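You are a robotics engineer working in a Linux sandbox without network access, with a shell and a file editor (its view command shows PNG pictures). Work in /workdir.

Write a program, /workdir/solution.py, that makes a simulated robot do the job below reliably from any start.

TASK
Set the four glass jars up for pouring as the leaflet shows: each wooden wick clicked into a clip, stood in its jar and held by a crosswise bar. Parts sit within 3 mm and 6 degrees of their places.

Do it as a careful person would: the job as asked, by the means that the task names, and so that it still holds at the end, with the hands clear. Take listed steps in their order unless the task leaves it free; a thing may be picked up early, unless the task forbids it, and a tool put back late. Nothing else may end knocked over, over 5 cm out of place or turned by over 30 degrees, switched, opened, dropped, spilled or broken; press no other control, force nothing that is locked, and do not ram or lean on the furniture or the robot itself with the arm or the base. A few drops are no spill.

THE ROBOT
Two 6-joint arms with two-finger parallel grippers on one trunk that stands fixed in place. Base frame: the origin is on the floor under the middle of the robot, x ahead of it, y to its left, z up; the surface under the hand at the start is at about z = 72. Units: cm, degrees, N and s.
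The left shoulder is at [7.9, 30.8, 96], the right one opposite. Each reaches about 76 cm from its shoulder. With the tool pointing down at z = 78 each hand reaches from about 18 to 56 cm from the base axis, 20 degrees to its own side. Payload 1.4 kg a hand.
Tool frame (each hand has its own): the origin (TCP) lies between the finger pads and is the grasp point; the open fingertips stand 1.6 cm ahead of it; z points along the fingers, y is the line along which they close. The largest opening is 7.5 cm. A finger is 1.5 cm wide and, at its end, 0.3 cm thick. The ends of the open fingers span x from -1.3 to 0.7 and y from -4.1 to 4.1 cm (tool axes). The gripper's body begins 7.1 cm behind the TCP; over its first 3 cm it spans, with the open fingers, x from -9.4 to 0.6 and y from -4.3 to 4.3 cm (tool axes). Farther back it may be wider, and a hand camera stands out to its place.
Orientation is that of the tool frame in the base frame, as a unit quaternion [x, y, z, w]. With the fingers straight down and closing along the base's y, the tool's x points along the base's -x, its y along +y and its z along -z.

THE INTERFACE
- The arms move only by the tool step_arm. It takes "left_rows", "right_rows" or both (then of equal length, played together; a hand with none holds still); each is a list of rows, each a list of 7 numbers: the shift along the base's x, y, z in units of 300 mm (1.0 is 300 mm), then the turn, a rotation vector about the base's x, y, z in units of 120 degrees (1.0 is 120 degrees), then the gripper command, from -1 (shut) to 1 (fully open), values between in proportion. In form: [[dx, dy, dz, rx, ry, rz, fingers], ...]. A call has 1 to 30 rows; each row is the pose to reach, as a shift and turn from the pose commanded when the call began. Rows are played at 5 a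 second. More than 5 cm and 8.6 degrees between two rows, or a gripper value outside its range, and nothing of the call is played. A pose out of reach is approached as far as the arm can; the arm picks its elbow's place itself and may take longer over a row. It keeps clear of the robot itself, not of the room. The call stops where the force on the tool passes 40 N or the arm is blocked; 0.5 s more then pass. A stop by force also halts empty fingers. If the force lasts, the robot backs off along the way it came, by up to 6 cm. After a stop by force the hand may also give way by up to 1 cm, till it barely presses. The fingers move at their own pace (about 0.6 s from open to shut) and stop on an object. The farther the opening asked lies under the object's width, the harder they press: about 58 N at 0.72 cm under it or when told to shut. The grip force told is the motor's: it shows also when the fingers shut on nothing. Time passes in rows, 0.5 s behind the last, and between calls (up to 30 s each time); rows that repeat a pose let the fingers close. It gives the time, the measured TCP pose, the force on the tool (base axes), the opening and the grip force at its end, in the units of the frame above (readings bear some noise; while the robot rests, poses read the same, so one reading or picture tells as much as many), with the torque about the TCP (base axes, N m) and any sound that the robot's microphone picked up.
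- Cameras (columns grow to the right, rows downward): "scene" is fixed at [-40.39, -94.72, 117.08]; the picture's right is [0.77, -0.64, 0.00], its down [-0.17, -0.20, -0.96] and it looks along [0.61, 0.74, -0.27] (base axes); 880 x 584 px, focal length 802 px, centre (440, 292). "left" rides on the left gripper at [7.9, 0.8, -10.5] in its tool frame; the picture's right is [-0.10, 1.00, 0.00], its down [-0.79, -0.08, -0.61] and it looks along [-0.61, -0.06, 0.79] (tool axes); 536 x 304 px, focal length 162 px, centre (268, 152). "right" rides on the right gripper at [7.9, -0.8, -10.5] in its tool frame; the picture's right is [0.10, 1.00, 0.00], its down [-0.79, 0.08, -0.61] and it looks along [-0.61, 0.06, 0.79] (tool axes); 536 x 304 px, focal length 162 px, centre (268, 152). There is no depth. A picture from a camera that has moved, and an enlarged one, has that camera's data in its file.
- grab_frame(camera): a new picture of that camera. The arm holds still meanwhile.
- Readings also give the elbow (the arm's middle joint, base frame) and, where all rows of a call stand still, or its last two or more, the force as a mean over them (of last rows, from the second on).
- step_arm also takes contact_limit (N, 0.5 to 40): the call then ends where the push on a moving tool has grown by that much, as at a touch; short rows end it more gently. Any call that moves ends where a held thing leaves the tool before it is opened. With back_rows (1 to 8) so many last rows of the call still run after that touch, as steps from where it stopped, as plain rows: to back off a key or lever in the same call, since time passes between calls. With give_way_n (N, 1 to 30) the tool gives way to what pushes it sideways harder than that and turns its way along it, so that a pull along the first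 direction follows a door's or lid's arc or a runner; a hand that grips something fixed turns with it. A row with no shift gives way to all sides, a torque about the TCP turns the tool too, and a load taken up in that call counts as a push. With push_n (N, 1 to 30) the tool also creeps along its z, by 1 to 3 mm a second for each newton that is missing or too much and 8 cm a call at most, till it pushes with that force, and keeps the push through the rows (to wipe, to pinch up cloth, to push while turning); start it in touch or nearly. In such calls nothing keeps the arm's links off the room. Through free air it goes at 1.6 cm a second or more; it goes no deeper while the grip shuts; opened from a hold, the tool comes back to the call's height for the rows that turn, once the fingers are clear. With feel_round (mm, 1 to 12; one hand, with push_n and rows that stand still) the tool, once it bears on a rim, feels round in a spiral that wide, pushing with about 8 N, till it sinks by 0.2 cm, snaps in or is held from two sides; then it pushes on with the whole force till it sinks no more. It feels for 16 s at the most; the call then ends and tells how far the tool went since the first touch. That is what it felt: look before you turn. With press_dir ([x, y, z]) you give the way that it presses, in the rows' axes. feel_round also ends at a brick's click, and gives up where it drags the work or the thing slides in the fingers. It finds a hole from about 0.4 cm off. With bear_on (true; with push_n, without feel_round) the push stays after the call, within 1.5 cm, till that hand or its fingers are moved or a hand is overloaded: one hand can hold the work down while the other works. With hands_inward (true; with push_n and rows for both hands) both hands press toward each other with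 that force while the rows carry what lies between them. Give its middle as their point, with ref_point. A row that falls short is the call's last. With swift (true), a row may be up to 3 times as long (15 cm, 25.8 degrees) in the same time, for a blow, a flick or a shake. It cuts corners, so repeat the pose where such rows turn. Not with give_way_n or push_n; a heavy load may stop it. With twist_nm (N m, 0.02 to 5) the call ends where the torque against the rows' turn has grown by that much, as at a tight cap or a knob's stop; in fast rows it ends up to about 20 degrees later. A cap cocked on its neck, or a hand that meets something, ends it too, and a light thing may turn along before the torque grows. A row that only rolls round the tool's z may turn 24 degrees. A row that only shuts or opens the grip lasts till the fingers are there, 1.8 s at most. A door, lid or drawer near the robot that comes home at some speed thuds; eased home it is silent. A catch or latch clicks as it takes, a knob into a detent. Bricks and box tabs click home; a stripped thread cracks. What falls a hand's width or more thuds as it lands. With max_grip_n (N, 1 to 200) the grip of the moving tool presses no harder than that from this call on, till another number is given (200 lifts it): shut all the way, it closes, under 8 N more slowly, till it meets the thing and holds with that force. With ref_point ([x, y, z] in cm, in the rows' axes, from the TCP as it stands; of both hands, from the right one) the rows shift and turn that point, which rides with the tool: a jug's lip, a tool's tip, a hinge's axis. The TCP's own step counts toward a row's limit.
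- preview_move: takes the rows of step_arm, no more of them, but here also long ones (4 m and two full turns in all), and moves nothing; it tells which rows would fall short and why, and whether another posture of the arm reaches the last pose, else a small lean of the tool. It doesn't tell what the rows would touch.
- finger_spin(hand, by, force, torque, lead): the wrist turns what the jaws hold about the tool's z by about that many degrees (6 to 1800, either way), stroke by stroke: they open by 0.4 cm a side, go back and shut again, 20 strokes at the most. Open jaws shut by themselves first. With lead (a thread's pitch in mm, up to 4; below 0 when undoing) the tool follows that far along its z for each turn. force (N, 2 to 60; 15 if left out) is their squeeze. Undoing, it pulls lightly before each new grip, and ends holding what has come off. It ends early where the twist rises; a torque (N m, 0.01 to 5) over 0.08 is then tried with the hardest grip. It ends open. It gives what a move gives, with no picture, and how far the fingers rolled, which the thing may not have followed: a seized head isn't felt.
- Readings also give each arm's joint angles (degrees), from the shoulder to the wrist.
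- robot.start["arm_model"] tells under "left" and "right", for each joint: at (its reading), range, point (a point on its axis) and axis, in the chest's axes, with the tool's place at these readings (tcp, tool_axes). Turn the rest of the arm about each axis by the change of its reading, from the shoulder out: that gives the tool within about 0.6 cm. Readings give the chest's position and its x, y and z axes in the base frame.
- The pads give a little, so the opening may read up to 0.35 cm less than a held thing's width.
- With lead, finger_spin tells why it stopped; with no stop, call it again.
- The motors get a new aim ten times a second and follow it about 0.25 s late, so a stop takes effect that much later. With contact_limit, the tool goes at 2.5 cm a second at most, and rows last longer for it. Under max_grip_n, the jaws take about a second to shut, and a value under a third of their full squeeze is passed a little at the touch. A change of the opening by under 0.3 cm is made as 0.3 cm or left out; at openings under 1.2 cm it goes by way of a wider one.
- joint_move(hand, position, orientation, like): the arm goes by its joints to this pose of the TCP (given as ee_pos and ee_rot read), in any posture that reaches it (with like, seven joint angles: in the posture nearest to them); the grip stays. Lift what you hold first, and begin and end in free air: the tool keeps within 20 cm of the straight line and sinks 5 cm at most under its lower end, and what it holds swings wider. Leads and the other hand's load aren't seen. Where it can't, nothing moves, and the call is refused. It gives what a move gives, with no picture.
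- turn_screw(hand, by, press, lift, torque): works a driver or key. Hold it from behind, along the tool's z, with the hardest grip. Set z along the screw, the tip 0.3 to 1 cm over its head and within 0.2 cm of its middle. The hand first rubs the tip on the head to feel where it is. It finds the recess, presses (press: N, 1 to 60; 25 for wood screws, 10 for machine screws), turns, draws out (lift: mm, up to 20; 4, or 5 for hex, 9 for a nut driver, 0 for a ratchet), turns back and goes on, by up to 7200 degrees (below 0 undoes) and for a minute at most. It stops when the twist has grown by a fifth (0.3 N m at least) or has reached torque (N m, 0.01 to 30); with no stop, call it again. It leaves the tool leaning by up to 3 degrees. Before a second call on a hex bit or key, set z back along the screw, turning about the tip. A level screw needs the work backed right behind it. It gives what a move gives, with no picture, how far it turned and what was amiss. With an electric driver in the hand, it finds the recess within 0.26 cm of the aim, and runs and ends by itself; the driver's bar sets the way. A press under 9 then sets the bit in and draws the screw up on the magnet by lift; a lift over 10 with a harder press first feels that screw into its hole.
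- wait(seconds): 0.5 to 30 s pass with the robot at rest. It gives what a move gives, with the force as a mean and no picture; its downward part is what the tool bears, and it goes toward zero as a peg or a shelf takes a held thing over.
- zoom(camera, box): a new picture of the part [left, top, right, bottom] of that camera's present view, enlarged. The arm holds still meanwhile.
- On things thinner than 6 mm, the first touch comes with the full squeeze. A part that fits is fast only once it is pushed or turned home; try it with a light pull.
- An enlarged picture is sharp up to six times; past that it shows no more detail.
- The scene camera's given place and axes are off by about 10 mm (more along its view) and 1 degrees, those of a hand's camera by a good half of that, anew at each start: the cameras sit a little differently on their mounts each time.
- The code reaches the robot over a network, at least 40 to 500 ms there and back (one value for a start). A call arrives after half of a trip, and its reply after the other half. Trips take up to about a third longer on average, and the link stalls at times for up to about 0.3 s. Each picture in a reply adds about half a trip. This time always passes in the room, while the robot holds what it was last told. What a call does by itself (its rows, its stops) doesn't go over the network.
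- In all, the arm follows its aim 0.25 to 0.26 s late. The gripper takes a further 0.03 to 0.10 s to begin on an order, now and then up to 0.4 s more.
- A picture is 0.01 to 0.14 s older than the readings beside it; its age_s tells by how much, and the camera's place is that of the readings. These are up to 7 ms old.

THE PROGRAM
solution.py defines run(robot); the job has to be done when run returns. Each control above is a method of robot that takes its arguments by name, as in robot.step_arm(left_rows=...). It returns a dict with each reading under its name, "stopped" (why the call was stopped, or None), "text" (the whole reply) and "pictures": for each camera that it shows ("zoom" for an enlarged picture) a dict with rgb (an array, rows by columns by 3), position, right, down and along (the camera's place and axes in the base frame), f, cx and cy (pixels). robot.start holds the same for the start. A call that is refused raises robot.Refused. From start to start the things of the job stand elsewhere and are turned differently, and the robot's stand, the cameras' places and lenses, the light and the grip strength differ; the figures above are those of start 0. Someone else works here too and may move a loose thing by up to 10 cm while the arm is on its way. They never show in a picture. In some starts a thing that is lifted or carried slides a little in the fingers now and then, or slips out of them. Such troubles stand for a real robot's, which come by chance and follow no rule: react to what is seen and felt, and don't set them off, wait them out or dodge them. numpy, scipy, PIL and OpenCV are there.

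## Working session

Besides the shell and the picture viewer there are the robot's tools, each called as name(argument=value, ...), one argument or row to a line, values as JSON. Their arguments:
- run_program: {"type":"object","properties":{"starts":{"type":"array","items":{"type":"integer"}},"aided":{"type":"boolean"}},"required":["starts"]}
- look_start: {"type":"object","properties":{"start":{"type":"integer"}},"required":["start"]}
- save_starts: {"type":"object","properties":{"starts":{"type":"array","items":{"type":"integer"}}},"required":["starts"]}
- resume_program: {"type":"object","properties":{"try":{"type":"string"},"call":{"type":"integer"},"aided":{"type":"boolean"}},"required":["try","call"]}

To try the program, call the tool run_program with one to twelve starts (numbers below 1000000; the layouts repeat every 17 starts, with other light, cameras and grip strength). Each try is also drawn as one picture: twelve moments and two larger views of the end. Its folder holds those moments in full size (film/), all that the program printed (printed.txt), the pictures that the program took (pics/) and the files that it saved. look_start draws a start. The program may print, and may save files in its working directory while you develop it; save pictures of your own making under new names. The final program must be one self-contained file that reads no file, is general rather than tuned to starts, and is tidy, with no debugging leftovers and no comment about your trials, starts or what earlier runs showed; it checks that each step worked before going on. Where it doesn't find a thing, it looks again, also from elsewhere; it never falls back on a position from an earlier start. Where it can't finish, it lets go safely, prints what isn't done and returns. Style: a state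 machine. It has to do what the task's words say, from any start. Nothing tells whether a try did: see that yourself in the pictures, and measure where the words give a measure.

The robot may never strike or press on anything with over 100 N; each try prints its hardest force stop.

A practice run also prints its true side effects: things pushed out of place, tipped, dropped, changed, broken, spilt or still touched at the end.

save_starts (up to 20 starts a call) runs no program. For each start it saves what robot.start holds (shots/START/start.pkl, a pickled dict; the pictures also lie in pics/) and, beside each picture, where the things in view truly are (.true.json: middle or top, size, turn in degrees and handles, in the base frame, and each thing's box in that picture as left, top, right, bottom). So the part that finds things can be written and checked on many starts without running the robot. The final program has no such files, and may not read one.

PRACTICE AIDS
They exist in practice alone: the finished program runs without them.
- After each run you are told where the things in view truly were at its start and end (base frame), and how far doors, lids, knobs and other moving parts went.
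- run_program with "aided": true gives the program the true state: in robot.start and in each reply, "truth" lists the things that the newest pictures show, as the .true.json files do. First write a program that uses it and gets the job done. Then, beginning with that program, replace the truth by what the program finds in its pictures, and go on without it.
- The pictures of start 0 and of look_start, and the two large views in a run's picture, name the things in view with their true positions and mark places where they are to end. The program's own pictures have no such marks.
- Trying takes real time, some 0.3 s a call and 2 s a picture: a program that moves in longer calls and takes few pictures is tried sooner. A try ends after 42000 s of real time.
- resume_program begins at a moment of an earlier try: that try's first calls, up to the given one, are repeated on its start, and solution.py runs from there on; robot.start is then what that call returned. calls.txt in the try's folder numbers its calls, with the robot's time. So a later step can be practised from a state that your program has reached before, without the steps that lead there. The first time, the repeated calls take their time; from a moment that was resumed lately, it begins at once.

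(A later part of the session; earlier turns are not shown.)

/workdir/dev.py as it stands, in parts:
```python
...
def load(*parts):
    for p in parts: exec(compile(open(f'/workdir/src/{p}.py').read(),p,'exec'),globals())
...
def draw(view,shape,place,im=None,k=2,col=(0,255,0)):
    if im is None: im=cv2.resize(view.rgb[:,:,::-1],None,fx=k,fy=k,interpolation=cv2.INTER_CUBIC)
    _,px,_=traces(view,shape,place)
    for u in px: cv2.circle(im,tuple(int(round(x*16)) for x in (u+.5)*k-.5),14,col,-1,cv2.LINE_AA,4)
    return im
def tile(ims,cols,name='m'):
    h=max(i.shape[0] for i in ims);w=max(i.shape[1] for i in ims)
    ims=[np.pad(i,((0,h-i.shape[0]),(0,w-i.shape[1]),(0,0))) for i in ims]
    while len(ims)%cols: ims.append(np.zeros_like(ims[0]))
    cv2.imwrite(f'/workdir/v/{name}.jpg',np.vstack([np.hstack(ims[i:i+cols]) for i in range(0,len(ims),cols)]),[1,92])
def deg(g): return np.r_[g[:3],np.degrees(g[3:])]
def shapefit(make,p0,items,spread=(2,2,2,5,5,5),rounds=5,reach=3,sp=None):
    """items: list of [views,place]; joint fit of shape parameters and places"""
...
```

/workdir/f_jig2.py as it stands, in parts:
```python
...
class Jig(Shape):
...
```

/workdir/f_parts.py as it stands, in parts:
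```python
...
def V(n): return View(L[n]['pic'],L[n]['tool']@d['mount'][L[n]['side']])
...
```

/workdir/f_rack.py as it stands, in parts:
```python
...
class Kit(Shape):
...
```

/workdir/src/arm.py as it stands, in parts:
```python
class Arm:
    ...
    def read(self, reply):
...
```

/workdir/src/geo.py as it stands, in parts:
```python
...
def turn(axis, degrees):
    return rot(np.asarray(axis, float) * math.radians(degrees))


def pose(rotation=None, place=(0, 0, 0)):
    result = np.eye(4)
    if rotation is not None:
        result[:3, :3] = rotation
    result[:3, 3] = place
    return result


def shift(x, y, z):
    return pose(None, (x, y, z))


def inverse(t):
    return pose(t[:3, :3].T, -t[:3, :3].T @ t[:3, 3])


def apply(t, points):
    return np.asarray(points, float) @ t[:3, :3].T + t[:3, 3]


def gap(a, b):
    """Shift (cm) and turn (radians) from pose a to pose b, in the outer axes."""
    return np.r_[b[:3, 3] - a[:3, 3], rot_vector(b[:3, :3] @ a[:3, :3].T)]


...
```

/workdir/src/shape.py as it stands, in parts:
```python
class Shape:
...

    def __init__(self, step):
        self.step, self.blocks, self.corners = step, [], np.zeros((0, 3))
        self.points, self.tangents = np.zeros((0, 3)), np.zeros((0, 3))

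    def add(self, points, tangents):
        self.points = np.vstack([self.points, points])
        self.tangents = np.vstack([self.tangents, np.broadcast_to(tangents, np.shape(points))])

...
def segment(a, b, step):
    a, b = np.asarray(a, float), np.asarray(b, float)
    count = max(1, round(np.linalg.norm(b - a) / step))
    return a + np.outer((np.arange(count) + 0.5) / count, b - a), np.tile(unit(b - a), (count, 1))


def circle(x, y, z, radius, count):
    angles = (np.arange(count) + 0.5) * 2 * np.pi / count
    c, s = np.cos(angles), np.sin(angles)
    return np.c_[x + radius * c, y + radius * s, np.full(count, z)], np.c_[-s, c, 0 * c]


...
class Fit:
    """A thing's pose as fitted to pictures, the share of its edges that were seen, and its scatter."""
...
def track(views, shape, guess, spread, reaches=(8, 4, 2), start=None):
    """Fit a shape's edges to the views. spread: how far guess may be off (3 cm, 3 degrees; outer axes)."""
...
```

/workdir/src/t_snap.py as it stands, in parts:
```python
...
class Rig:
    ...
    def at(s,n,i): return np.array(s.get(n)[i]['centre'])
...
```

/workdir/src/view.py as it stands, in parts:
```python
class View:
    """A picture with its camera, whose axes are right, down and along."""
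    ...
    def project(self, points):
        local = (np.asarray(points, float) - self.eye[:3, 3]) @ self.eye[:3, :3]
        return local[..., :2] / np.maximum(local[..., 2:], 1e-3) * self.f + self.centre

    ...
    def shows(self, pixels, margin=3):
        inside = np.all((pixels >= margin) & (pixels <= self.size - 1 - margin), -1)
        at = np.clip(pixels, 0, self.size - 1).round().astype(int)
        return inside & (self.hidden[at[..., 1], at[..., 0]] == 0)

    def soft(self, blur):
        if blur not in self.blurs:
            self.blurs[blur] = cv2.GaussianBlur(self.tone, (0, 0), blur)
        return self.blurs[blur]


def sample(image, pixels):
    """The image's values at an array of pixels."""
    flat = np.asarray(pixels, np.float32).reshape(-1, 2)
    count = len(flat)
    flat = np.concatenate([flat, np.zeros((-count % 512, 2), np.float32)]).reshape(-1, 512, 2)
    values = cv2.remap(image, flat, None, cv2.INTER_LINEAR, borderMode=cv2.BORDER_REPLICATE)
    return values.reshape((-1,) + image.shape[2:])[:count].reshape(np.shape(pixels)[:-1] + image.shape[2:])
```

```bash
cd /workdir
cat >> src/shape.py <<'E'


def sweep(view, shape, guess, level, half, yaws, cell, count):
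    """Places within half of guess, turned by yaws, where the picture's edges match the shape's."""
    kernels = []
    for yaw in yaws:
        place = pose(turn(Z, yaw) @ guess[:3, :3], guess[:3, 3])
        points, tangents = shape.outline(apply(inverse(place), view.eye[:3, 3]))
        ends = [apply(place, p) - view.eye[:3, 3] for p in (points, points + 0.01 * tangents)]
        a, b = (view.eye[:2, 3] + e[:, :2] * (level - view.eye[2, 3]) / e[:, 2:] for e in ends)
        angle = 2 * np.arctan2(*(b - a).T[::-1])
        kernels.append((place, np.round((a - guess[:2, 3]) / cell).astype(int), -np.c_[np.cos(angle), np.sin(angle)]))
    size = max(np.abs(k[1]).max() for k in kernels)
    span = np.ceil(np.broadcast_to(half, 2) / cell).astype(int)
    xs, ys = (guess[i, 3] + cell * np.arange(-span[i] - size, span[i] + size + 1) for i in (0, 1))
    pixels = view.project(np.stack(np.broadcast_arrays(xs[None, :], ys[:, None], level), -1))
    blur = max(0.6, round(0.5 * cell * float(view.scale(guess[:3, 3])), 1))
    flat = sample(view.soft(blur), pixels)
    gx, gy = (cv2.Sobel(flat, cv2.CV_32F, *order) / 8 for order in ((1, 0), (0, 1)))
    power = np.sum(gx * gx + gy * gy, 2)
    field = np.dstack([np.sum(gx * gx - gy * gy, 2), np.sum(2 * gx * gy, 2)]) / (power + 0.04 ** 2)[..., None]
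    field = cv2.GaussianBlur((field * view.shows(pixels, 2)[..., None]).astype(np.float32), (0, 0), 0.7)
    scores = []
    for _, cells, weights in kernels:
        kernel = np.zeros((2 * size + 1, 2 * size + 1, 2), np.float32)
        np.add.at(kernel, (cells[:, 1] + size, cells[:, 0] + size), weights / len(cells))
        scores.append(cv2.matchTemplate(field, kernel, cv2.TM_CCORR))
    scores = np.array(scores)
    peaks = np.argwhere(scores == ndimage.maximum_filter(scores, (3, 5, 5)))
    peaks = peaks[np.argsort(-scores[tuple(peaks.T)])[:count]]
    return [Fit(shift((i - span[0]) * cell, (j - span[1]) * cell, 0) @ kernels[k][0], scores[k, j, i])
            for k, j, i in peaks]


def locate(views, shape, guess, spread, half, yaws=(0,), count=4):
    """The best fit of a shape near guess."""
    view = views[0]
    scale = float(view.scale(guess[:3, 3]))
    cell = max(shape.cell, 1.2 / scale)
    level = apply(guess, shape.middle)[2]
    reach = float(np.clip(2.5 * cell * scale, 4, 14))
    fits = []
    for rough in sweep(view, shape, guess, level, half, yaws, cell, count):
        fits.append(track(views, shape, rough.place, spread, (reach, 0.5 * reach + 1, 2)))
    return max(fits, key=lambda fit: fit.score)
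E
python3 - <<'E'
s=open('/workdir/src/shape.py').read()
s=s.replace("""    def __init__(self, step):
        self.step, self.blocks, self.corners = step, [], np.zeros((0, 3))
""","""    def __init__(self, step, cell=0.1, middle=(0, 0, 0)):
        self.step, self.cell, self.middle = step, cell, np.array(middle, float)
        self.blocks, self.corners = [], np.zeros((0, 3))
""")
open('/workdir/src/shape.py','w').write(s)
E
cat > f_jar.py <<'E'
from f_rack import *
class Jar(Shape):
    def __init__(s,p):
        super().__init__(.3,.12,(0,0,6.8)); ri,zf,rf,zb,rb=p
        s.add(*circle(0,0,6.8,2.8,50)); s.add(*circle(0,0,6.8,ri,50)); s.add(*circle(0,0,zf,rf,40)); s.add(*circle(0,0,zb,rb,40))
    def outline(s,eye): return s.points,s.tangents
class Sides(Shape):
    def outline(s,eye):
        a=math.atan2(eye[1],eye[0]); b=math.acos(min(1,2.8/np.hypot(*eye[:2])))
        P=[segment((2.8*math.cos(t),2.8*math.sin(t),.3),(2.8*math.cos(t),2.8*math.sin(t),6.6),.4) for t in (a-b,a+b)]
        return np.vstack([p[0] for p in P]),np.vstack([p[1] for p in P])
p=[2.55,.9,2.55,.1,2.75]; it=[]
T=pose(None,(46.9,43.6,72.4))
for i in range(3):
    v=V('jar%d'%i); f=locate([v],Jar(p),T,(1,1,1,3,3,3),2.5,count=8); print(f.score,deg(gap(T,f.place))); it.append([[v],f.place])
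p=shapefit(Jar,p,it,reach=6,spread=(1,1,1,3,3,3)); p=shapefit(Jar,p,it,reach=3,spread=(1,1,1,3,3,3))
for v,pl in it: print(deg(gap(T,pl)))
tile([draw(v[0],Sides(1),pl,draw(v[0],Jar(p),pl,k=2),col=(255,255,0))[:,250:850] for v,pl in it],3)
# jig height against kit
import importlib
src=open('f_jig2.py').read().split('d=pickle')[0]; exec(src)
J=Jig([8.2,2.84,1.7,2.78,.3,2.7]); K=Kit([-1.48,1.77,10.82,3.25,-19.4,1.65,11.14,.7])
for run,names,TJ,TK in (('009_start1',['barw0','barw1','clipw0','rackw0','rackw3'],pose(turn(Z,-88),(48.8,9.6,72)),pose(None,(58.85,-24.5,72))),('008_start7',['surveyR','surveyR2','bar_w','clip_w','wick_w'],pose(turn(Z,-90),(49.4,11.1,72)),pose(None,(53.85,-19.5,72)))):
    d=pickle.load(open(f'runs/{run}/log.pkl','rb'));L=d['log']
    for n in names:
        v=View(L[n]['pic']); K.cell=.25;K.middle=np.array([0,0,.8])
        f=locate([v],K,TK,(2,2,1,4,4,4),3,(-5,-2.5,0,2.5,5),8); v.eye=TK@inverse(f.place)@v.eye
        g=track([v],J,TJ,(.5,.5,.5,.2,.2,.5),(5,3,2)); print(n,round(f.score,2),deg(gap(TK,f.place)),'jig',round(g.score,2),g.count,deg(gap(TJ,g.place)))
E
python3 f_jar.py
```

```text
0.5880280961340428 [-0.22 -0.68 -0.5  -1.13  0.47  0.  ]
0.5435959216311717 [ 0.09 -0.71 -0.37 -1.09  0.17 -0.  ]
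0.5688867719974051 [-0.35 -0.66 -0.62 -0.75  1.46 -0.  ]
rms 0.6 p [2.505, 0.658, 2.48, -0.096, 2.702]
rms 0.44 p [2.505, 0.599, 2.487, -0.139, 2.708]
[-0.23 -0.67 -0.39 -1.24  0.05 -0.29]
[ 0.08 -0.73 -0.3  -1.26 -0.06  0.92]
[-0.28 -0.72 -0.49 -1.33  0.48 -3.08]
barw0 0.54 [-0.47  0.48  0.19  0.83  0.6   4.14] jig 0.76 117 [-0.11  0.07  0.    0.02 -0.    0.05]
barw1 0.61 [-1.06  0.84  0.09  1.12  1.34  3.54] jig 0.0 0 [0. 0. 0. 0. 0. 0.]
clipw0 0.54 [-0.25  0.03  0.14  0.7   0.78  4.29] jig 0.8 65 [ 0.01  0.09 -0.09 -0.01  0.02 -0.02]
rackw0 0.71 [-0.15 -0.33  0.15 -0.44  0.59  4.12] jig 0.83 74 [-0.13 -0.03  0.11  0.01 -0.   -0.02]
rackw3 0.72 [-0.02 -0.86  0.18 -0.84  0.66  3.57] jig 0.76 29 [-0.16  0.1   0.04  0.    0.   -0.04]
surveyR 0.68 [ 2.5   0.02  1.    0.55 -2.94 -2.77] jig 0.82 339 [ 0.05  0.03 -0.04  0.02 -0.   -0.08]
surveyR2 0.66 [ 2.72  0.02  0.76  0.66 -2.59 -2.88] jig 0.81 210 [-0.23 -0.02  0.18  0.01 -0.03  0.01]
bar_w 0.57 [ 1.36  0.18  0.71  0.67 -3.38 -3.02] jig 0.76 304 [-0.13 -0.04  0.14  0.11  0.02  0.  ]
clip_w 0.69 [ 2.1   0.59  0.84  0.92 -2.84 -3.7 ] jig 0.79 285 [-0.41 -0.2   0.5   0.18 -0.02  0.17]
wick_w 0.74 [ 2.21  0.92  0.85  1.11 -3.44 -3.62] jig 0.79 219 [-0.3  -0.12  0.38  0.12  0.    0.29]
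```

View /workdir/v/m.jpg

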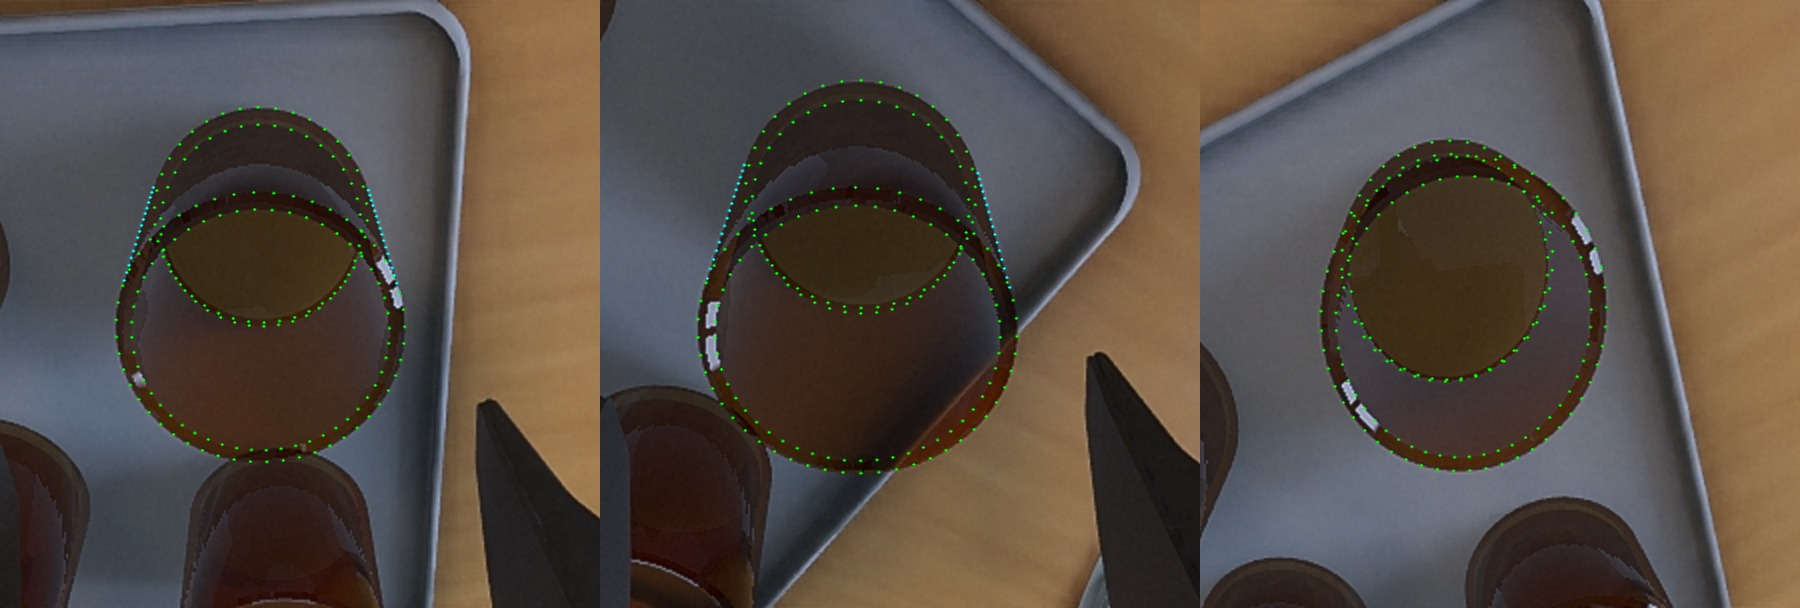

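```bash
cd /workdir; ls; cat build.sh; cat src/geo.py src/arm.py
```

```text
__pycache__
an_ident.py
an_ident2.py
an_move.py
build.sh
dev.py
f_fing.py
f_fing2.py
f_fing3.py
f_jar.py
f_jig.py
f_jig2.py
f_parts.py
f_rack.py
mont.py
pics
runs
sheet.py
shots
solution.py
src
start0
v
#!/bin/bash
cd /workdir; : > solution.py; for p in "$@"; do cat src/$p.py >> solution.py; done; python3 -m py_compile solution.py
import math
import cv2
import numpy as np
from scipy import ndimage
from scipy.spatial import ConvexHull
from scipy.spatial.transform import Rotation

X, Y, Z = np.eye(3)


def unit(v):
    v = np.asarray(v, float)
    return v / max(np.linalg.norm(v), 1e-12)


def rot(vector):
    """Rotation matrix of a rotation vector (radians)."""
    return cv2.Rodrigues(np.asarray(vector, float))[0]


def rot_vector(matrix):
    return Rotation.from_matrix(matrix).as_rotvec()


def turn(axis, degrees):
    return rot(np.asarray(axis, float) * math.radians(degrees))


def pose(rotation=None, place=(0, 0, 0)):
    result = np.eye(4)
    if rotation is not None:
        result[:3, :3] = rotation
    result[:3, 3] = place
    return result


def shift(x, y, z):
    return pose(None, (x, y, z))


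def inverse(t):
    return pose(t[:3, :3].T, -t[:3, :3].T @ t[:3, 3])


def apply(t, points):
    return np.asarray(points, float) @ t[:3, :3].T + t[:3, 3]


def gap(a, b):
    """Shift (cm) and turn (radians) from pose a to pose b, in the outer axes."""
    return np.r_[b[:3, 3] - a[:3, 3], rot_vector(b[:3, :3] @ a[:3, :3].T)]


def moved(t, step):
    return pose(rot(step[3:]) @ t[:3, :3], t[:3, 3] + step[:3])


def heading(t):
    return math.degrees(math.atan2(t[1, 0], t[0, 0]))


def wrap(angle, period=360.0):
    return (angle + period / 2) % period - period / 2


DOWN = np.diag([-1.0, 1.0, -1.0])


def tool_axes(yaw=0.0, lean=0.0):
    """Fingers down, leaning outward by lean about their closing line, then turned by yaw."""
    return turn(Z, yaw) @ turn(Y, -lean) @ DOWN


class Chain:
    """Kinematics of one arm, in the base frame; angles in radians."""
    USED = [0, 1, 3, 4, 5, 6]

    def __init__(self, start, side):
        model = start["arm_model"][side]
        chest = pose(np.array(start["chest axes"], float).T, start["chest position"])
        self.home = np.radians(model["at"])[self.USED]
        self.limits = np.radians(model["range"])[self.USED]
        self.points = apply(chest, np.array(model["point"])[self.USED])
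        self.axes = np.array([unit(chest[:3, :3] @ model["axis"][i]) for i in self.USED])
        axes = Rotation.from_matrix(np.array(model["tool_axes"]).T).as_matrix()
        self.tool = chest @ pose(axes, model["tcp"])
        self.tool[:3, :3] = Rotation.from_matrix(self.tool[:3, :3]).as_matrix()

    def state(self, q):
        """Tool pose, Jacobian and the joints' places at the angles q."""
        r, p = np.eye(3), np.zeros(3)
        axes, points = np.empty((6, 3)), np.empty((6, 3))
        for i in range(6):
            axes[i], points[i] = r @ self.axes[i], r @ self.points[i] + p
            r = r @ rot(self.axes[i] * (q[i] - self.home[i]))
            p = points[i] - r @ self.points[i]
        tool = pose(r, p) @ self.tool
        return tool, np.vstack([np.cross(axes, tool[:3, 3] - points).T, axes.T]), points

    def forward(self, q):
        return self.state(q)[0]

    def solve(self, goal, q):
        """Joint angles near q for the goal pose, and what is left over (cm)."""
        q = np.array(q, float)
        weight = np.array([1, 1, 1, 20, 20, 20.0])
        for _ in range(40):
            tool, jacobian, _ = self.state(q)
            error = gap(tool, goal) * weight
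            left = np.linalg.norm(error)
            if left < 1e-4:
                break
            j = jacobian * weight[:, None]
            step = np.linalg.solve(j.T @ j + np.eye(6) * min(left, 4.0), j.T @ error)
            step *= min(1.0, 0.4 / max(np.abs(step).max(), 1e-9))
            q = np.clip(q + step, self.limits[:, 0], self.limits[:, 1])
            if np.abs(step).max() < 1e-5:
                break
        return q, left


class Arm:
    """One arm. Its soft joints stick, so every move is led by the joints' friction."""
    FRICTION = np.radians([0.38, 1.5, 0.95, 0.95, 0.86, 0.9])
    SAG = np.radians([0.0, 0.22, 0.17, 0.0, 0.0, 0.0])
    LEAST = np.radians([0.03, 0.05, 0.05, 0.05, 0.05, 0.1])
    FULL = 7.5

    def __init__(self, robot, side):
        self.robot, self.side = robot, side
        self.chain = Chain(robot.start, side)
        self.read(robot.start)
        self.aim_q = self.q - self.SAG
        self.opening = self.FULL

    def read(self, reply):
        side = self.side
        seen = pose(Rotation.from_quat(reply[side + "_ee_rot"]).as_matrix(), reply[side + "_ee_pos"])
        q = np.radians(reply[side + "_joint angles"])[Chain.USED]
        tool, jacobian, _ = self.chain.state(q)
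        weight = np.array([1 / 0.012] * 3 + [1 / 0.0008] * 3)
        a = np.vstack([jacobian * weight[:, None], np.eye(6) / 0.0006])
        self.q = q + np.linalg.lstsq(a, np.r_[gap(tool, seen) * weight, np.zeros(6)], rcond=None)[0]
        self.tool = self.chain.forward(self.q)
        self.width = reply[side + "_width"]
        self.force = np.array(reply.get(side + "_mean force", reply[side + "_contact_force"]), float)
        self.reply = reply

    def play(self, aims, openings=None, **options):
        """Play a list of joint aims, one a row. False if the robot stopped on the way."""
        if openings is None:
            openings = [self.opening] * len(aims)
        steps, last_q, last = [], self.aim_q, self.chain.forward(self.aim_q)
        for q, opening in zip(aims, openings):
            step = gap(last, self.chain.forward(q))
            parts = int(max(np.linalg.norm(step[:3]) / 4.4, np.linalg.norm(step[3:]) / 0.13)) + 1
            for part in range(1, parts + 1):
                between = last_q + (q - last_q) * part / parts
                last = self.chain.forward(between)
                steps.append((between, last, opening))
            last_q = q
        self.heard = ""
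        for first in range(0, len(steps), 30):
            origin, rows = self.chain.forward(self.aim_q), []
            for q, goal, opening in steps[first:first + 30]:
                step = gap(origin, goal)
                grip = np.clip(2 * opening / self.FULL - 1, -1, 1)
                rows.append([float(v) for v in np.r_[step[:3] / 30, np.degrees(step[3:]) / 120, grip]])
            reply = self.robot.step_arm(**{self.side + "_rows": rows}, **options)
            self.read(reply)
            self.heard += reply["text"]
            self.aim_q, self.opening = q, opening
            if reply["stopped"]:
                self.aim_q = self.q - self.SAG
                return False
        return True

    def line(self, goals, speed):
        """Joint angles, one set a row, along straight lines through the goals."""
        path, q, start = [], self.q, self.tool
        for goal in goals:
            step = gap(start, goal)
            length = max(np.linalg.norm(step[:3]), np.linalg.norm(step[3:]) * 22)
            count = max(2, math.ceil(length / speed * 5 * 1.3))
            for i in range(1, count + 1):
                s = i / count
                s = 0.5 * s + 0.5 * s * s * (3 - 2 * s)
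                q = self.chain.solve(moved(start, step * s), q)[0]
                path.append(q)
            start = goal
        return path

    def lead(self, path):
        """The aims that make the sticking joints follow a path, and leave them slack at its end."""
        path = np.array([self.q] + list(path))
        push, aims, mark = np.zeros(6), [], path[0].copy()
        for i in range(1, len(path)):
            ahead = path[min(i + 1, len(path) - 1)] - mark
            going = np.abs(ahead) > self.LEAST
            push = np.where(going, np.sign(ahead), push)
            mark = np.where(going, path[i], mark)
            if i == 1:
                aims.append(path[0] + 0.8 * push * self.FRICTION - self.SAG)
            aims.append(path[i] + push * self.FRICTION - self.SAG)
        return aims + [aims[-1], path[-1] - self.SAG]

    def go(self, *goals, speed=16.0, **options):
        return self.play(self.lead(self.line(goals, speed)), **options)

    def grip(self, opening, rows=4, **options):
        return self.play([self.aim_q] * rows, [opening] * rows, **options)
```

```bash
cd /workdir; cat src/view.py src/shape.py; cat dev.py mont.py src/t_snap.py
```

```text
class View:
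    """A picture with its camera, whose axes are right, down and along."""

    def __init__(self, picture, eye=None):
        self.rgb = np.asarray(picture["rgb"])
        axes = np.array([picture["right"], picture["down"], picture["along"]], float).T
        self.told = pose(Rotation.from_matrix(axes).as_matrix(), picture["position"])
        self.eye = self.told if eye is None else eye
        self.f, self.centre = picture["f"], np.array([picture["cx"], picture["cy"]], float) - 0.5
        self.size = np.array(self.rgb.shape[1::-1])
        self.tone = np.log(self.rgb.astype(np.float32) + 24)
        self.hidden = np.zeros(self.rgb.shape[:2], np.uint8)
        self.blurs = {}

    def project(self, points):
        local = (np.asarray(points, float) - self.eye[:3, 3]) @ self.eye[:3, :3]
        return local[..., :2] / np.maximum(local[..., 2:], 1e-3) * self.f + self.centre

    def rays(self, pixels):
        flat = (np.asarray(pixels, float) - self.centre) / self.f
        return np.concatenate([flat, np.ones(flat.shape[:-1] + (1,))], -1) @ self.eye[:3, :3].T

    def on_level(self, pixels, height):
        rays = self.rays(pixels)
        return self.eye[:3, 3] + rays * (height - self.eye[2, 3]) / np.minimum(rays[..., 2:], -1e-3)

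    def scale(self, point):
        """Pixels per centimetre at a point."""
        return self.f / np.maximum((np.asarray(point) - self.eye[:3, 3]) @ self.eye[:3, 2], 1.0)

    def shows(self, pixels, margin=3):
        inside = np.all((pixels >= margin) & (pixels <= self.size - 1 - margin), -1)
        at = np.clip(pixels, 0, self.size - 1).round().astype(int)
        return inside & (self.hidden[at[..., 1], at[..., 0]] == 0)

    def soft(self, blur):
        if blur not in self.blurs:
            self.blurs[blur] = cv2.GaussianBlur(self.tone, (0, 0), blur)
        return self.blurs[blur]


def sample(image, pixels):
    """The image's values at an array of pixels."""
    flat = np.asarray(pixels, np.float32).reshape(-1, 2)
    count = len(flat)
    flat = np.concatenate([flat, np.zeros((-count % 512, 2), np.float32)]).reshape(-1, 512, 2)
    values = cv2.remap(image, flat, None, cv2.INTER_LINEAR, borderMode=cv2.BORDER_REPLICATE)
    return values.reshape((-1,) + image.shape[2:])[:count].reshape(np.shape(pixels)[:-1] + image.shape[2:])


class Shape:
    """Points along the edges of a thing, and the convex blocks that hide them."""

    def __init__(self, step, cell=0.1, middle=(0, 0, 0)):
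        self.step, self.cell, self.middle = step, cell, np.array(middle, float)
        self.blocks, self.corners = [], np.zeros((0, 3))
        self.points, self.tangents = np.zeros((0, 3)), np.zeros((0, 3))

    def add(self, points, tangents):
        self.points = np.vstack([self.points, points])
        self.tangents = np.vstack([self.tangents, np.broadcast_to(tangents, np.shape(points))])

    def edge(self, a, b, step=None):
        self.add(*segment(a, b, step or self.step))

    def loop(self, corners, step=None):
        for a, b in zip(corners, np.roll(corners, -1, 0)):
            self.edge(a, b, step)

    def block(self, corners):
        self.blocks.append(np.unique(ConvexHull(corners).equations.round(6), axis=0))
        self.corners = np.vstack([self.corners, corners])

    def clear(self, points, eye):
        """Which points no block hides from the eye."""
        seen = np.ones(len(points), bool)
        way = eye - points
        way /= np.linalg.norm(way, axis=1, keepdims=True)
        for planes in self.blocks:
            depth = points @ planes[:, :3].T + planes[:, 3] + 0.004
            slope = way @ planes[:, :3].T
            slope = np.where(np.abs(slope) < 1e-9, 1e-9, slope)
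            cross = -depth / slope
            enter = np.where(slope < 0, cross, 0).max(1)
            seen &= np.maximum(enter, 0) >= np.where(slope > 0, cross, 1e9).min(1)
        return seen

    def outline(self, eye):
        seen = self.clear(self.points, eye)
        return self.points[seen], self.tangents[seen]


def segment(a, b, step):
    a, b = np.asarray(a, float), np.asarray(b, float)
    count = max(1, round(np.linalg.norm(b - a) / step))
    return a + np.outer((np.arange(count) + 0.5) / count, b - a), np.tile(unit(b - a), (count, 1))


def circle(x, y, z, radius, count):
    angles = (np.arange(count) + 0.5) * 2 * np.pi / count
    c, s = np.cos(angles), np.sin(angles)
    return np.c_[x + radius * c, y + radius * s, np.full(count, z)], np.c_[-s, c, 0 * c]


def rectangle(x0, x1, y0, y1, z):
    return np.array([(x0, y0, z), (x1, y0, z), (x1, y1, z), (x0, y1, z)], float)


def cuboid(x0, x1, y0, y1, z0, z1):
    return np.vstack([rectangle(x0, x1, y0, y1, z0), rectangle(x0, x1, y0, y1, z1)])


def traces(view, shape, place):
    """The edge points that a view shows of a thing: own points, pixels and normals."""
    points, tangents = shape.outline(apply(inverse(place), view.eye[:3, 3]))
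    world = apply(place, points)
    pixels = view.project(world)
    along = view.project(apply(place, points + 0.01 * tangents)) - pixels
    length = np.linalg.norm(along, axis=1)
    keep = view.shows(pixels) & (length > 0.002 * view.scale(world))
    along = along[keep] / length[keep, None]
    return points[keep], pixels[keep], np.c_[-along[:, 1], along[:, 0]]


def edges_near(view, pixels, normals, reach, blur):
    """For each pixel the steps in colour along its normal: offsets and strengths."""
    offsets = np.arange(-math.ceil(reach) - 2, math.ceil(reach) + 2.5, 0.5)
    along = np.c_[normals[:, 1], -normals[:, 0]]
    spots = pixels[:, None] + offsets[None, :, None] * normals[:, None]
    profile = sum(sample(view.soft(blur), spots + k * along[:, None]) for k in (-2, -1, 0, 1, 2)) / 5
    slope = np.linalg.norm(profile[:, 2:] - profile[:, :-2], axis=2) * view.shows(spots[:, 1:-1], 1)
    left, middle, right = slope[:, :-2], slope[:, 1:-1], slope[:, 2:]
    peak = (middle > left) & (middle >= right) & (left > 0) & (right > 0)
    fine = 0.25 * (left - right) / np.minimum(left - 2 * middle + right, -1e-9)
    strength = np.where(peak, middle * blur, 0)
    best = np.argsort(-strength, 1)[:, :4]
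    return np.take_along_axis(offsets[2:-2] + fine * peak, best, 1), np.take_along_axis(strength, best, 1)


class Fit:
    """A thing's pose as fitted to pictures, the share of its edges that were seen, and its scatter."""

    def __init__(self, place, score=0.0, count=0, scatter=None):
        self.place, self.score, self.count, self.scatter = place, score, count, scatter


def track(views, shape, guess, spread, reaches=(8, 4, 2), start=None):
    """Fit a shape's edges to the views. spread: how far guess may be off (3 cm, 3 degrees; outer axes)."""
    prior = np.diag(1 / (np.asarray(spread, float) * np.r_[1, 1, 1, np.radians([1, 1, 1])]) ** 2)
    place = guess if start is None else start
    for reach in reaches:
        found = []
        for view in views:
            points, pixels, normals = traces(view, shape, place)
            if len(points):
                offsets, strengths = edges_near(view, pixels, normals, reach, 0.8 if reach < 6 else 1.2)
                found.append((view, points, pixels, normals, offsets, strengths / (strengths + 0.03)))
        if sum(len(f[1]) for f in found) < 8:
            return Fit(place)
        for width in np.geomspace(reach * 0.6, max(reach * 0.25, 0.6), 5):
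            matrix, vector, votes = prior.copy(), prior @ gap(place, guess), []
            for view, points, pixels, normals, offsets, strengths in found:
                world = apply(place, points)
                misses = offsets - np.sum((view.project(world) - pixels) * normals, 1)[:, None]
                weights = strengths ** 2 * np.exp(-0.5 * (misses / width) ** 2)
                best = weights.argmax(1)[:, None]
                miss, weight = (np.take_along_axis(a, best, 1)[:, 0] for a in (misses, weights))
                local = (world - view.eye[:3, 3]) @ view.eye[:3, :3]
                pull = np.c_[normals, -np.sum(normals * local[:, :2], 1) / local[:, 2]] * view.f / local[:, 2:]
                pull = pull @ view.eye[:3, :3].T
                rows = np.c_[pull, np.cross(world - place[:3, 3], pull)]
                trust = weight / (1.5 + width) ** 2
                matrix += rows.T @ (rows * trust[:, None])
                vector += rows.T @ (trust * miss)
                votes.append(np.max(strengths * np.exp(-0.5 * (misses / 0.9) ** 2), 1))
            place = moved(place, np.linalg.solve(matrix, vector))
    votes = np.concatenate(votes)
    return Fit(place, votes.mean(), len(votes), np.linalg.inv(matrix))


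def sweep(view, shape, guess, level, half, yaws, cell, count):
    """Places within half of guess, turned by yaws, where the picture's edges match the shape's."""
    kernels = []
    for yaw in yaws:
        place = pose(turn(Z, yaw) @ guess[:3, :3], guess[:3, 3])
        points, tangents = shape.outline(apply(inverse(place), view.eye[:3, 3]))
        ends = [apply(place, p) - view.eye[:3, 3] for p in (points, points + 0.01 * tangents)]
        a, b = (view.eye[:2, 3] + e[:, :2] * (level - view.eye[2, 3]) / e[:, 2:] for e in ends)
        angle = 2 * np.arctan2(*(b - a).T[::-1])
        kernels.append((place, np.round((a - guess[:2, 3]) / cell).astype(int), -np.c_[np.cos(angle), np.sin(angle)]))
    size = max(np.abs(k[1]).max() for k in kernels)
    span = np.ceil(np.broadcast_to(half, 2) / cell).astype(int)
    xs, ys = (guess[i, 3] + cell * np.arange(-span[i] - size, span[i] + size + 1) for i in (0, 1))
    pixels = view.project(np.stack(np.broadcast_arrays(xs[None, :], ys[:, None], level), -1))
    blur = max(0.6, round(0.5 * cell * float(view.scale(guess[:3, 3])), 1))
    flat = sample(view.soft(blur), pixels)
    gx, gy = (cv2.Sobel(flat, cv2.CV_32F, *order) / 8 for order in ((1, 0), (0, 1)))
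    power = np.sum(gx * gx + gy * gy, 2)
    field = np.dstack([np.sum(gx * gx - gy * gy, 2), np.sum(2 * gx * gy, 2)]) / (power + 0.04 ** 2)[..., None]
    field = cv2.GaussianBlur((field * view.shows(pixels, 2)[..., None]).astype(np.float32), (0, 0), 0.7)
    scores = []
    for _, cells, weights in kernels:
        kernel = np.zeros((2 * size + 1, 2 * size + 1, 2), np.float32)
        np.add.at(kernel, (cells[:, 1] + size, cells[:, 0] + size), weights / len(cells))
        scores.append(cv2.matchTemplate(field, kernel, cv2.TM_CCORR))
    scores = np.array(scores)
    peaks = np.argwhere(scores == ndimage.maximum_filter(scores, (3, 5, 5)))
    peaks = peaks[np.argsort(-scores[tuple(peaks.T)])[:count]]
    return [Fit(shift((i - span[0]) * cell, (j - span[1]) * cell, 0) @ kernels[k][0], scores[k, j, i])
            for k, j, i in peaks]


def locate(views, shape, guess, spread, half, yaws=(0,), count=4):
    """The best fit of a shape near guess."""
    view = views[0]
    scale = float(view.scale(guess[:3, 3]))
    cell = max(shape.cell, 1.2 / scale)
    level = apply(guess, shape.middle)[2]
    reach = float(np.clip(2.5 * cell * scale, 4, 14))
    fits = []
    for rough in sweep(view, shape, guess, level, half, yaws, cell, count):
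        fits.append(track(views, shape, rough.place, spread, (reach, 0.5 * reach + 1, 2)))
    return max(fits, key=lambda fit: fit.score)
import pickle,json,glob,os,sys
def load(*parts):
    for p in parts: exec(compile(open(f'/workdir/src/{p}.py').read(),p,'exec'),globals())
load('geo','arm','view','shape')
np.set_printoptions(precision=2,suppress=True,linewidth=200)
def pic(path):
    p=json.load(open(path+'.json')); p['rgb']=cv2.imread(path+'.png')[:,:,::-1].copy(); return p
def draw(view,shape,place,im=None,k=2,col=(0,255,0)):
    if im is None: im=cv2.resize(view.rgb[:,:,::-1],None,fx=k,fy=k,interpolation=cv2.INTER_CUBIC)
    _,px,_=traces(view,shape,place)
    for u in px: cv2.circle(im,tuple(int(round(x*16)) for x in (u+.5)*k-.5),14,col,-1,cv2.LINE_AA,4)
    return im
def tile(ims,cols,name='m'):
    h=max(i.shape[0] for i in ims);w=max(i.shape[1] for i in ims)
    ims=[np.pad(i,((0,h-i.shape[0]),(0,w-i.shape[1]),(0,0))) for i in ims]
    while len(ims)%cols: ims.append(np.zeros_like(ims[0]))
    cv2.imwrite(f'/workdir/v/{name}.jpg',np.vstack([np.hstack(ims[i:i+cols]) for i in range(0,len(ims),cols)]),[1,92])
def deg(g): return np.r_[g[:3],np.degrees(g[3:])]
def shapefit(make,p0,items,spread=(2,2,2,5,5,5),rounds=5,reach=3,sp=None):
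    """items: list of [views,place]; joint fit of shape parameters and places"""
    from scipy.optimize import least_squares
    p=np.array(p0,float)
    for it in range(rounds):
        sh=make(p); obs=[]
        for i,(views,pl) in enumerate(items):
            pl=items[i][1]=track(views,sh,pl,spread,(reach,2)).place
            for v in views:
                pts,px,n=traces(v,sh,pl)
                idx=np.array([np.abs(sh.points-q).sum(1).argmin() for q in pts])
                off,st=edges_near(v,px,n,reach,0.8)
                w=(st/(st+.03))**2*np.exp(-.5*(off/(reach*.5))**2); b=w.argmax(1); a=np.arange(len(b))
                obs.append((i,v,idx,px+n*off[a,b][:,None],n,np.sqrt(w[a,b])))
        def res(x):
            s=make(x[:len(p)]).points
            if len(s)!=len(sh.points): raise Exception('count')
            return np.concatenate([np.sum((v.project(apply(moved(items[i][1],x[len(p)+6*i:][:6]),s[idx]))-u)*n,1)*w for i,v,idx,u,n,w in obs]+[(x[:len(p)]-p0)*(sp if sp is not None else 3)]+[x[len(p):]*.5])
        o=least_squares(res,np.r_[p,np.zeros(6*len(items))],loss='soft_l1',f_scale=.4,max_nfev=8)
        p=o.x[:len(p)]
        for i in range(len(items)): items[i][1]=moved(items[i][1],o.x[len(p)+6*i:][:6])
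    print('rms',np.std(o.fun).round(2),'p',np.round(p,3).tolist())
    return p
import sys,cv2,numpy as np,os
# mont.py dir cols name...
d,cols=sys.argv[1],int(sys.argv[2]); ims=[]
for n in sys.argv[3:]:
    p=[q for q in (f'{d}/{n}.png',f'{d}/{n}.jpg',f'{d}/{n}') if os.path.exists(q)][0]
    im=cv2.imread(p)
    if im.shape[0]!=304: im=cv2.resize(im,(round(im.shape[1]*304/im.shape[0]),304),interpolation=cv2.INTER_AREA)
    t=np.zeros((304,536,3),np.uint8); t[:,:min(536,im.shape[1])]=im[:,:536]
    cv2.putText(t,n[-30:],(4,14),0,0.5,(0,255,255),1); ims.append(t)
while len(ims)%cols: ims.append(np.zeros_like(ims[0]))
cv2.imwrite('/workdir/v/m.jpg',np.vstack([np.hstack(ims[i:i+cols]) for i in range(0,len(ims),cols)]),[1,92])

import pickle
class Rig:
    def __init__(s,robot):
        s.robot=robot; s.th=robot.start['truth']; s.R=Arm(robot,'right'); s.L=Arm(robot,'left'); s.LOG={}
        s.mount={a.side:inverse(a.tool)@View(robot.start['pictures'][a.side]).told for a in (s.R,s.L)}
    def get(s,n): return [t for t in s.th if t['name']==n]
    def at(s,n,i): return np.array(s.get(n)[i]['centre'])
    def snap(s,a,name,point=None,zoom=1,cam=None):
        robot=s.robot; cam=cam or a.side
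        if point is None: p=robot.grab_frame(camera=cam)['pictures'][cam]
        else:
            v=View(robot.start['pictures'][cam],None if cam=='scene' else a.tool@s.mount[cam])
            u=v.project(point); h=v.size/zoom/2
            u=np.clip(u,h,v.size-h)
            p=robot.zoom(camera=cam,box=[float(x) for x in np.r_[u-h,u+h]])['pictures']['zoom']
        s.LOG[name]=dict(pic=p,tool=a.tool,q=a.q,width=a.width,side=a.side,other=(s.L if a is s.R else s.R).tool)
        cv2.imwrite(name+'.png',p['rgb'][:,:,::-1])
    def done(s):
        pickle.dump(dict(log=s.LOG,truth=s.th,mount=s.mount,start={k:s.robot.start[k] for k in ('arm_model','chest axes','chest position')}),open('log.pkl','wb'))
```

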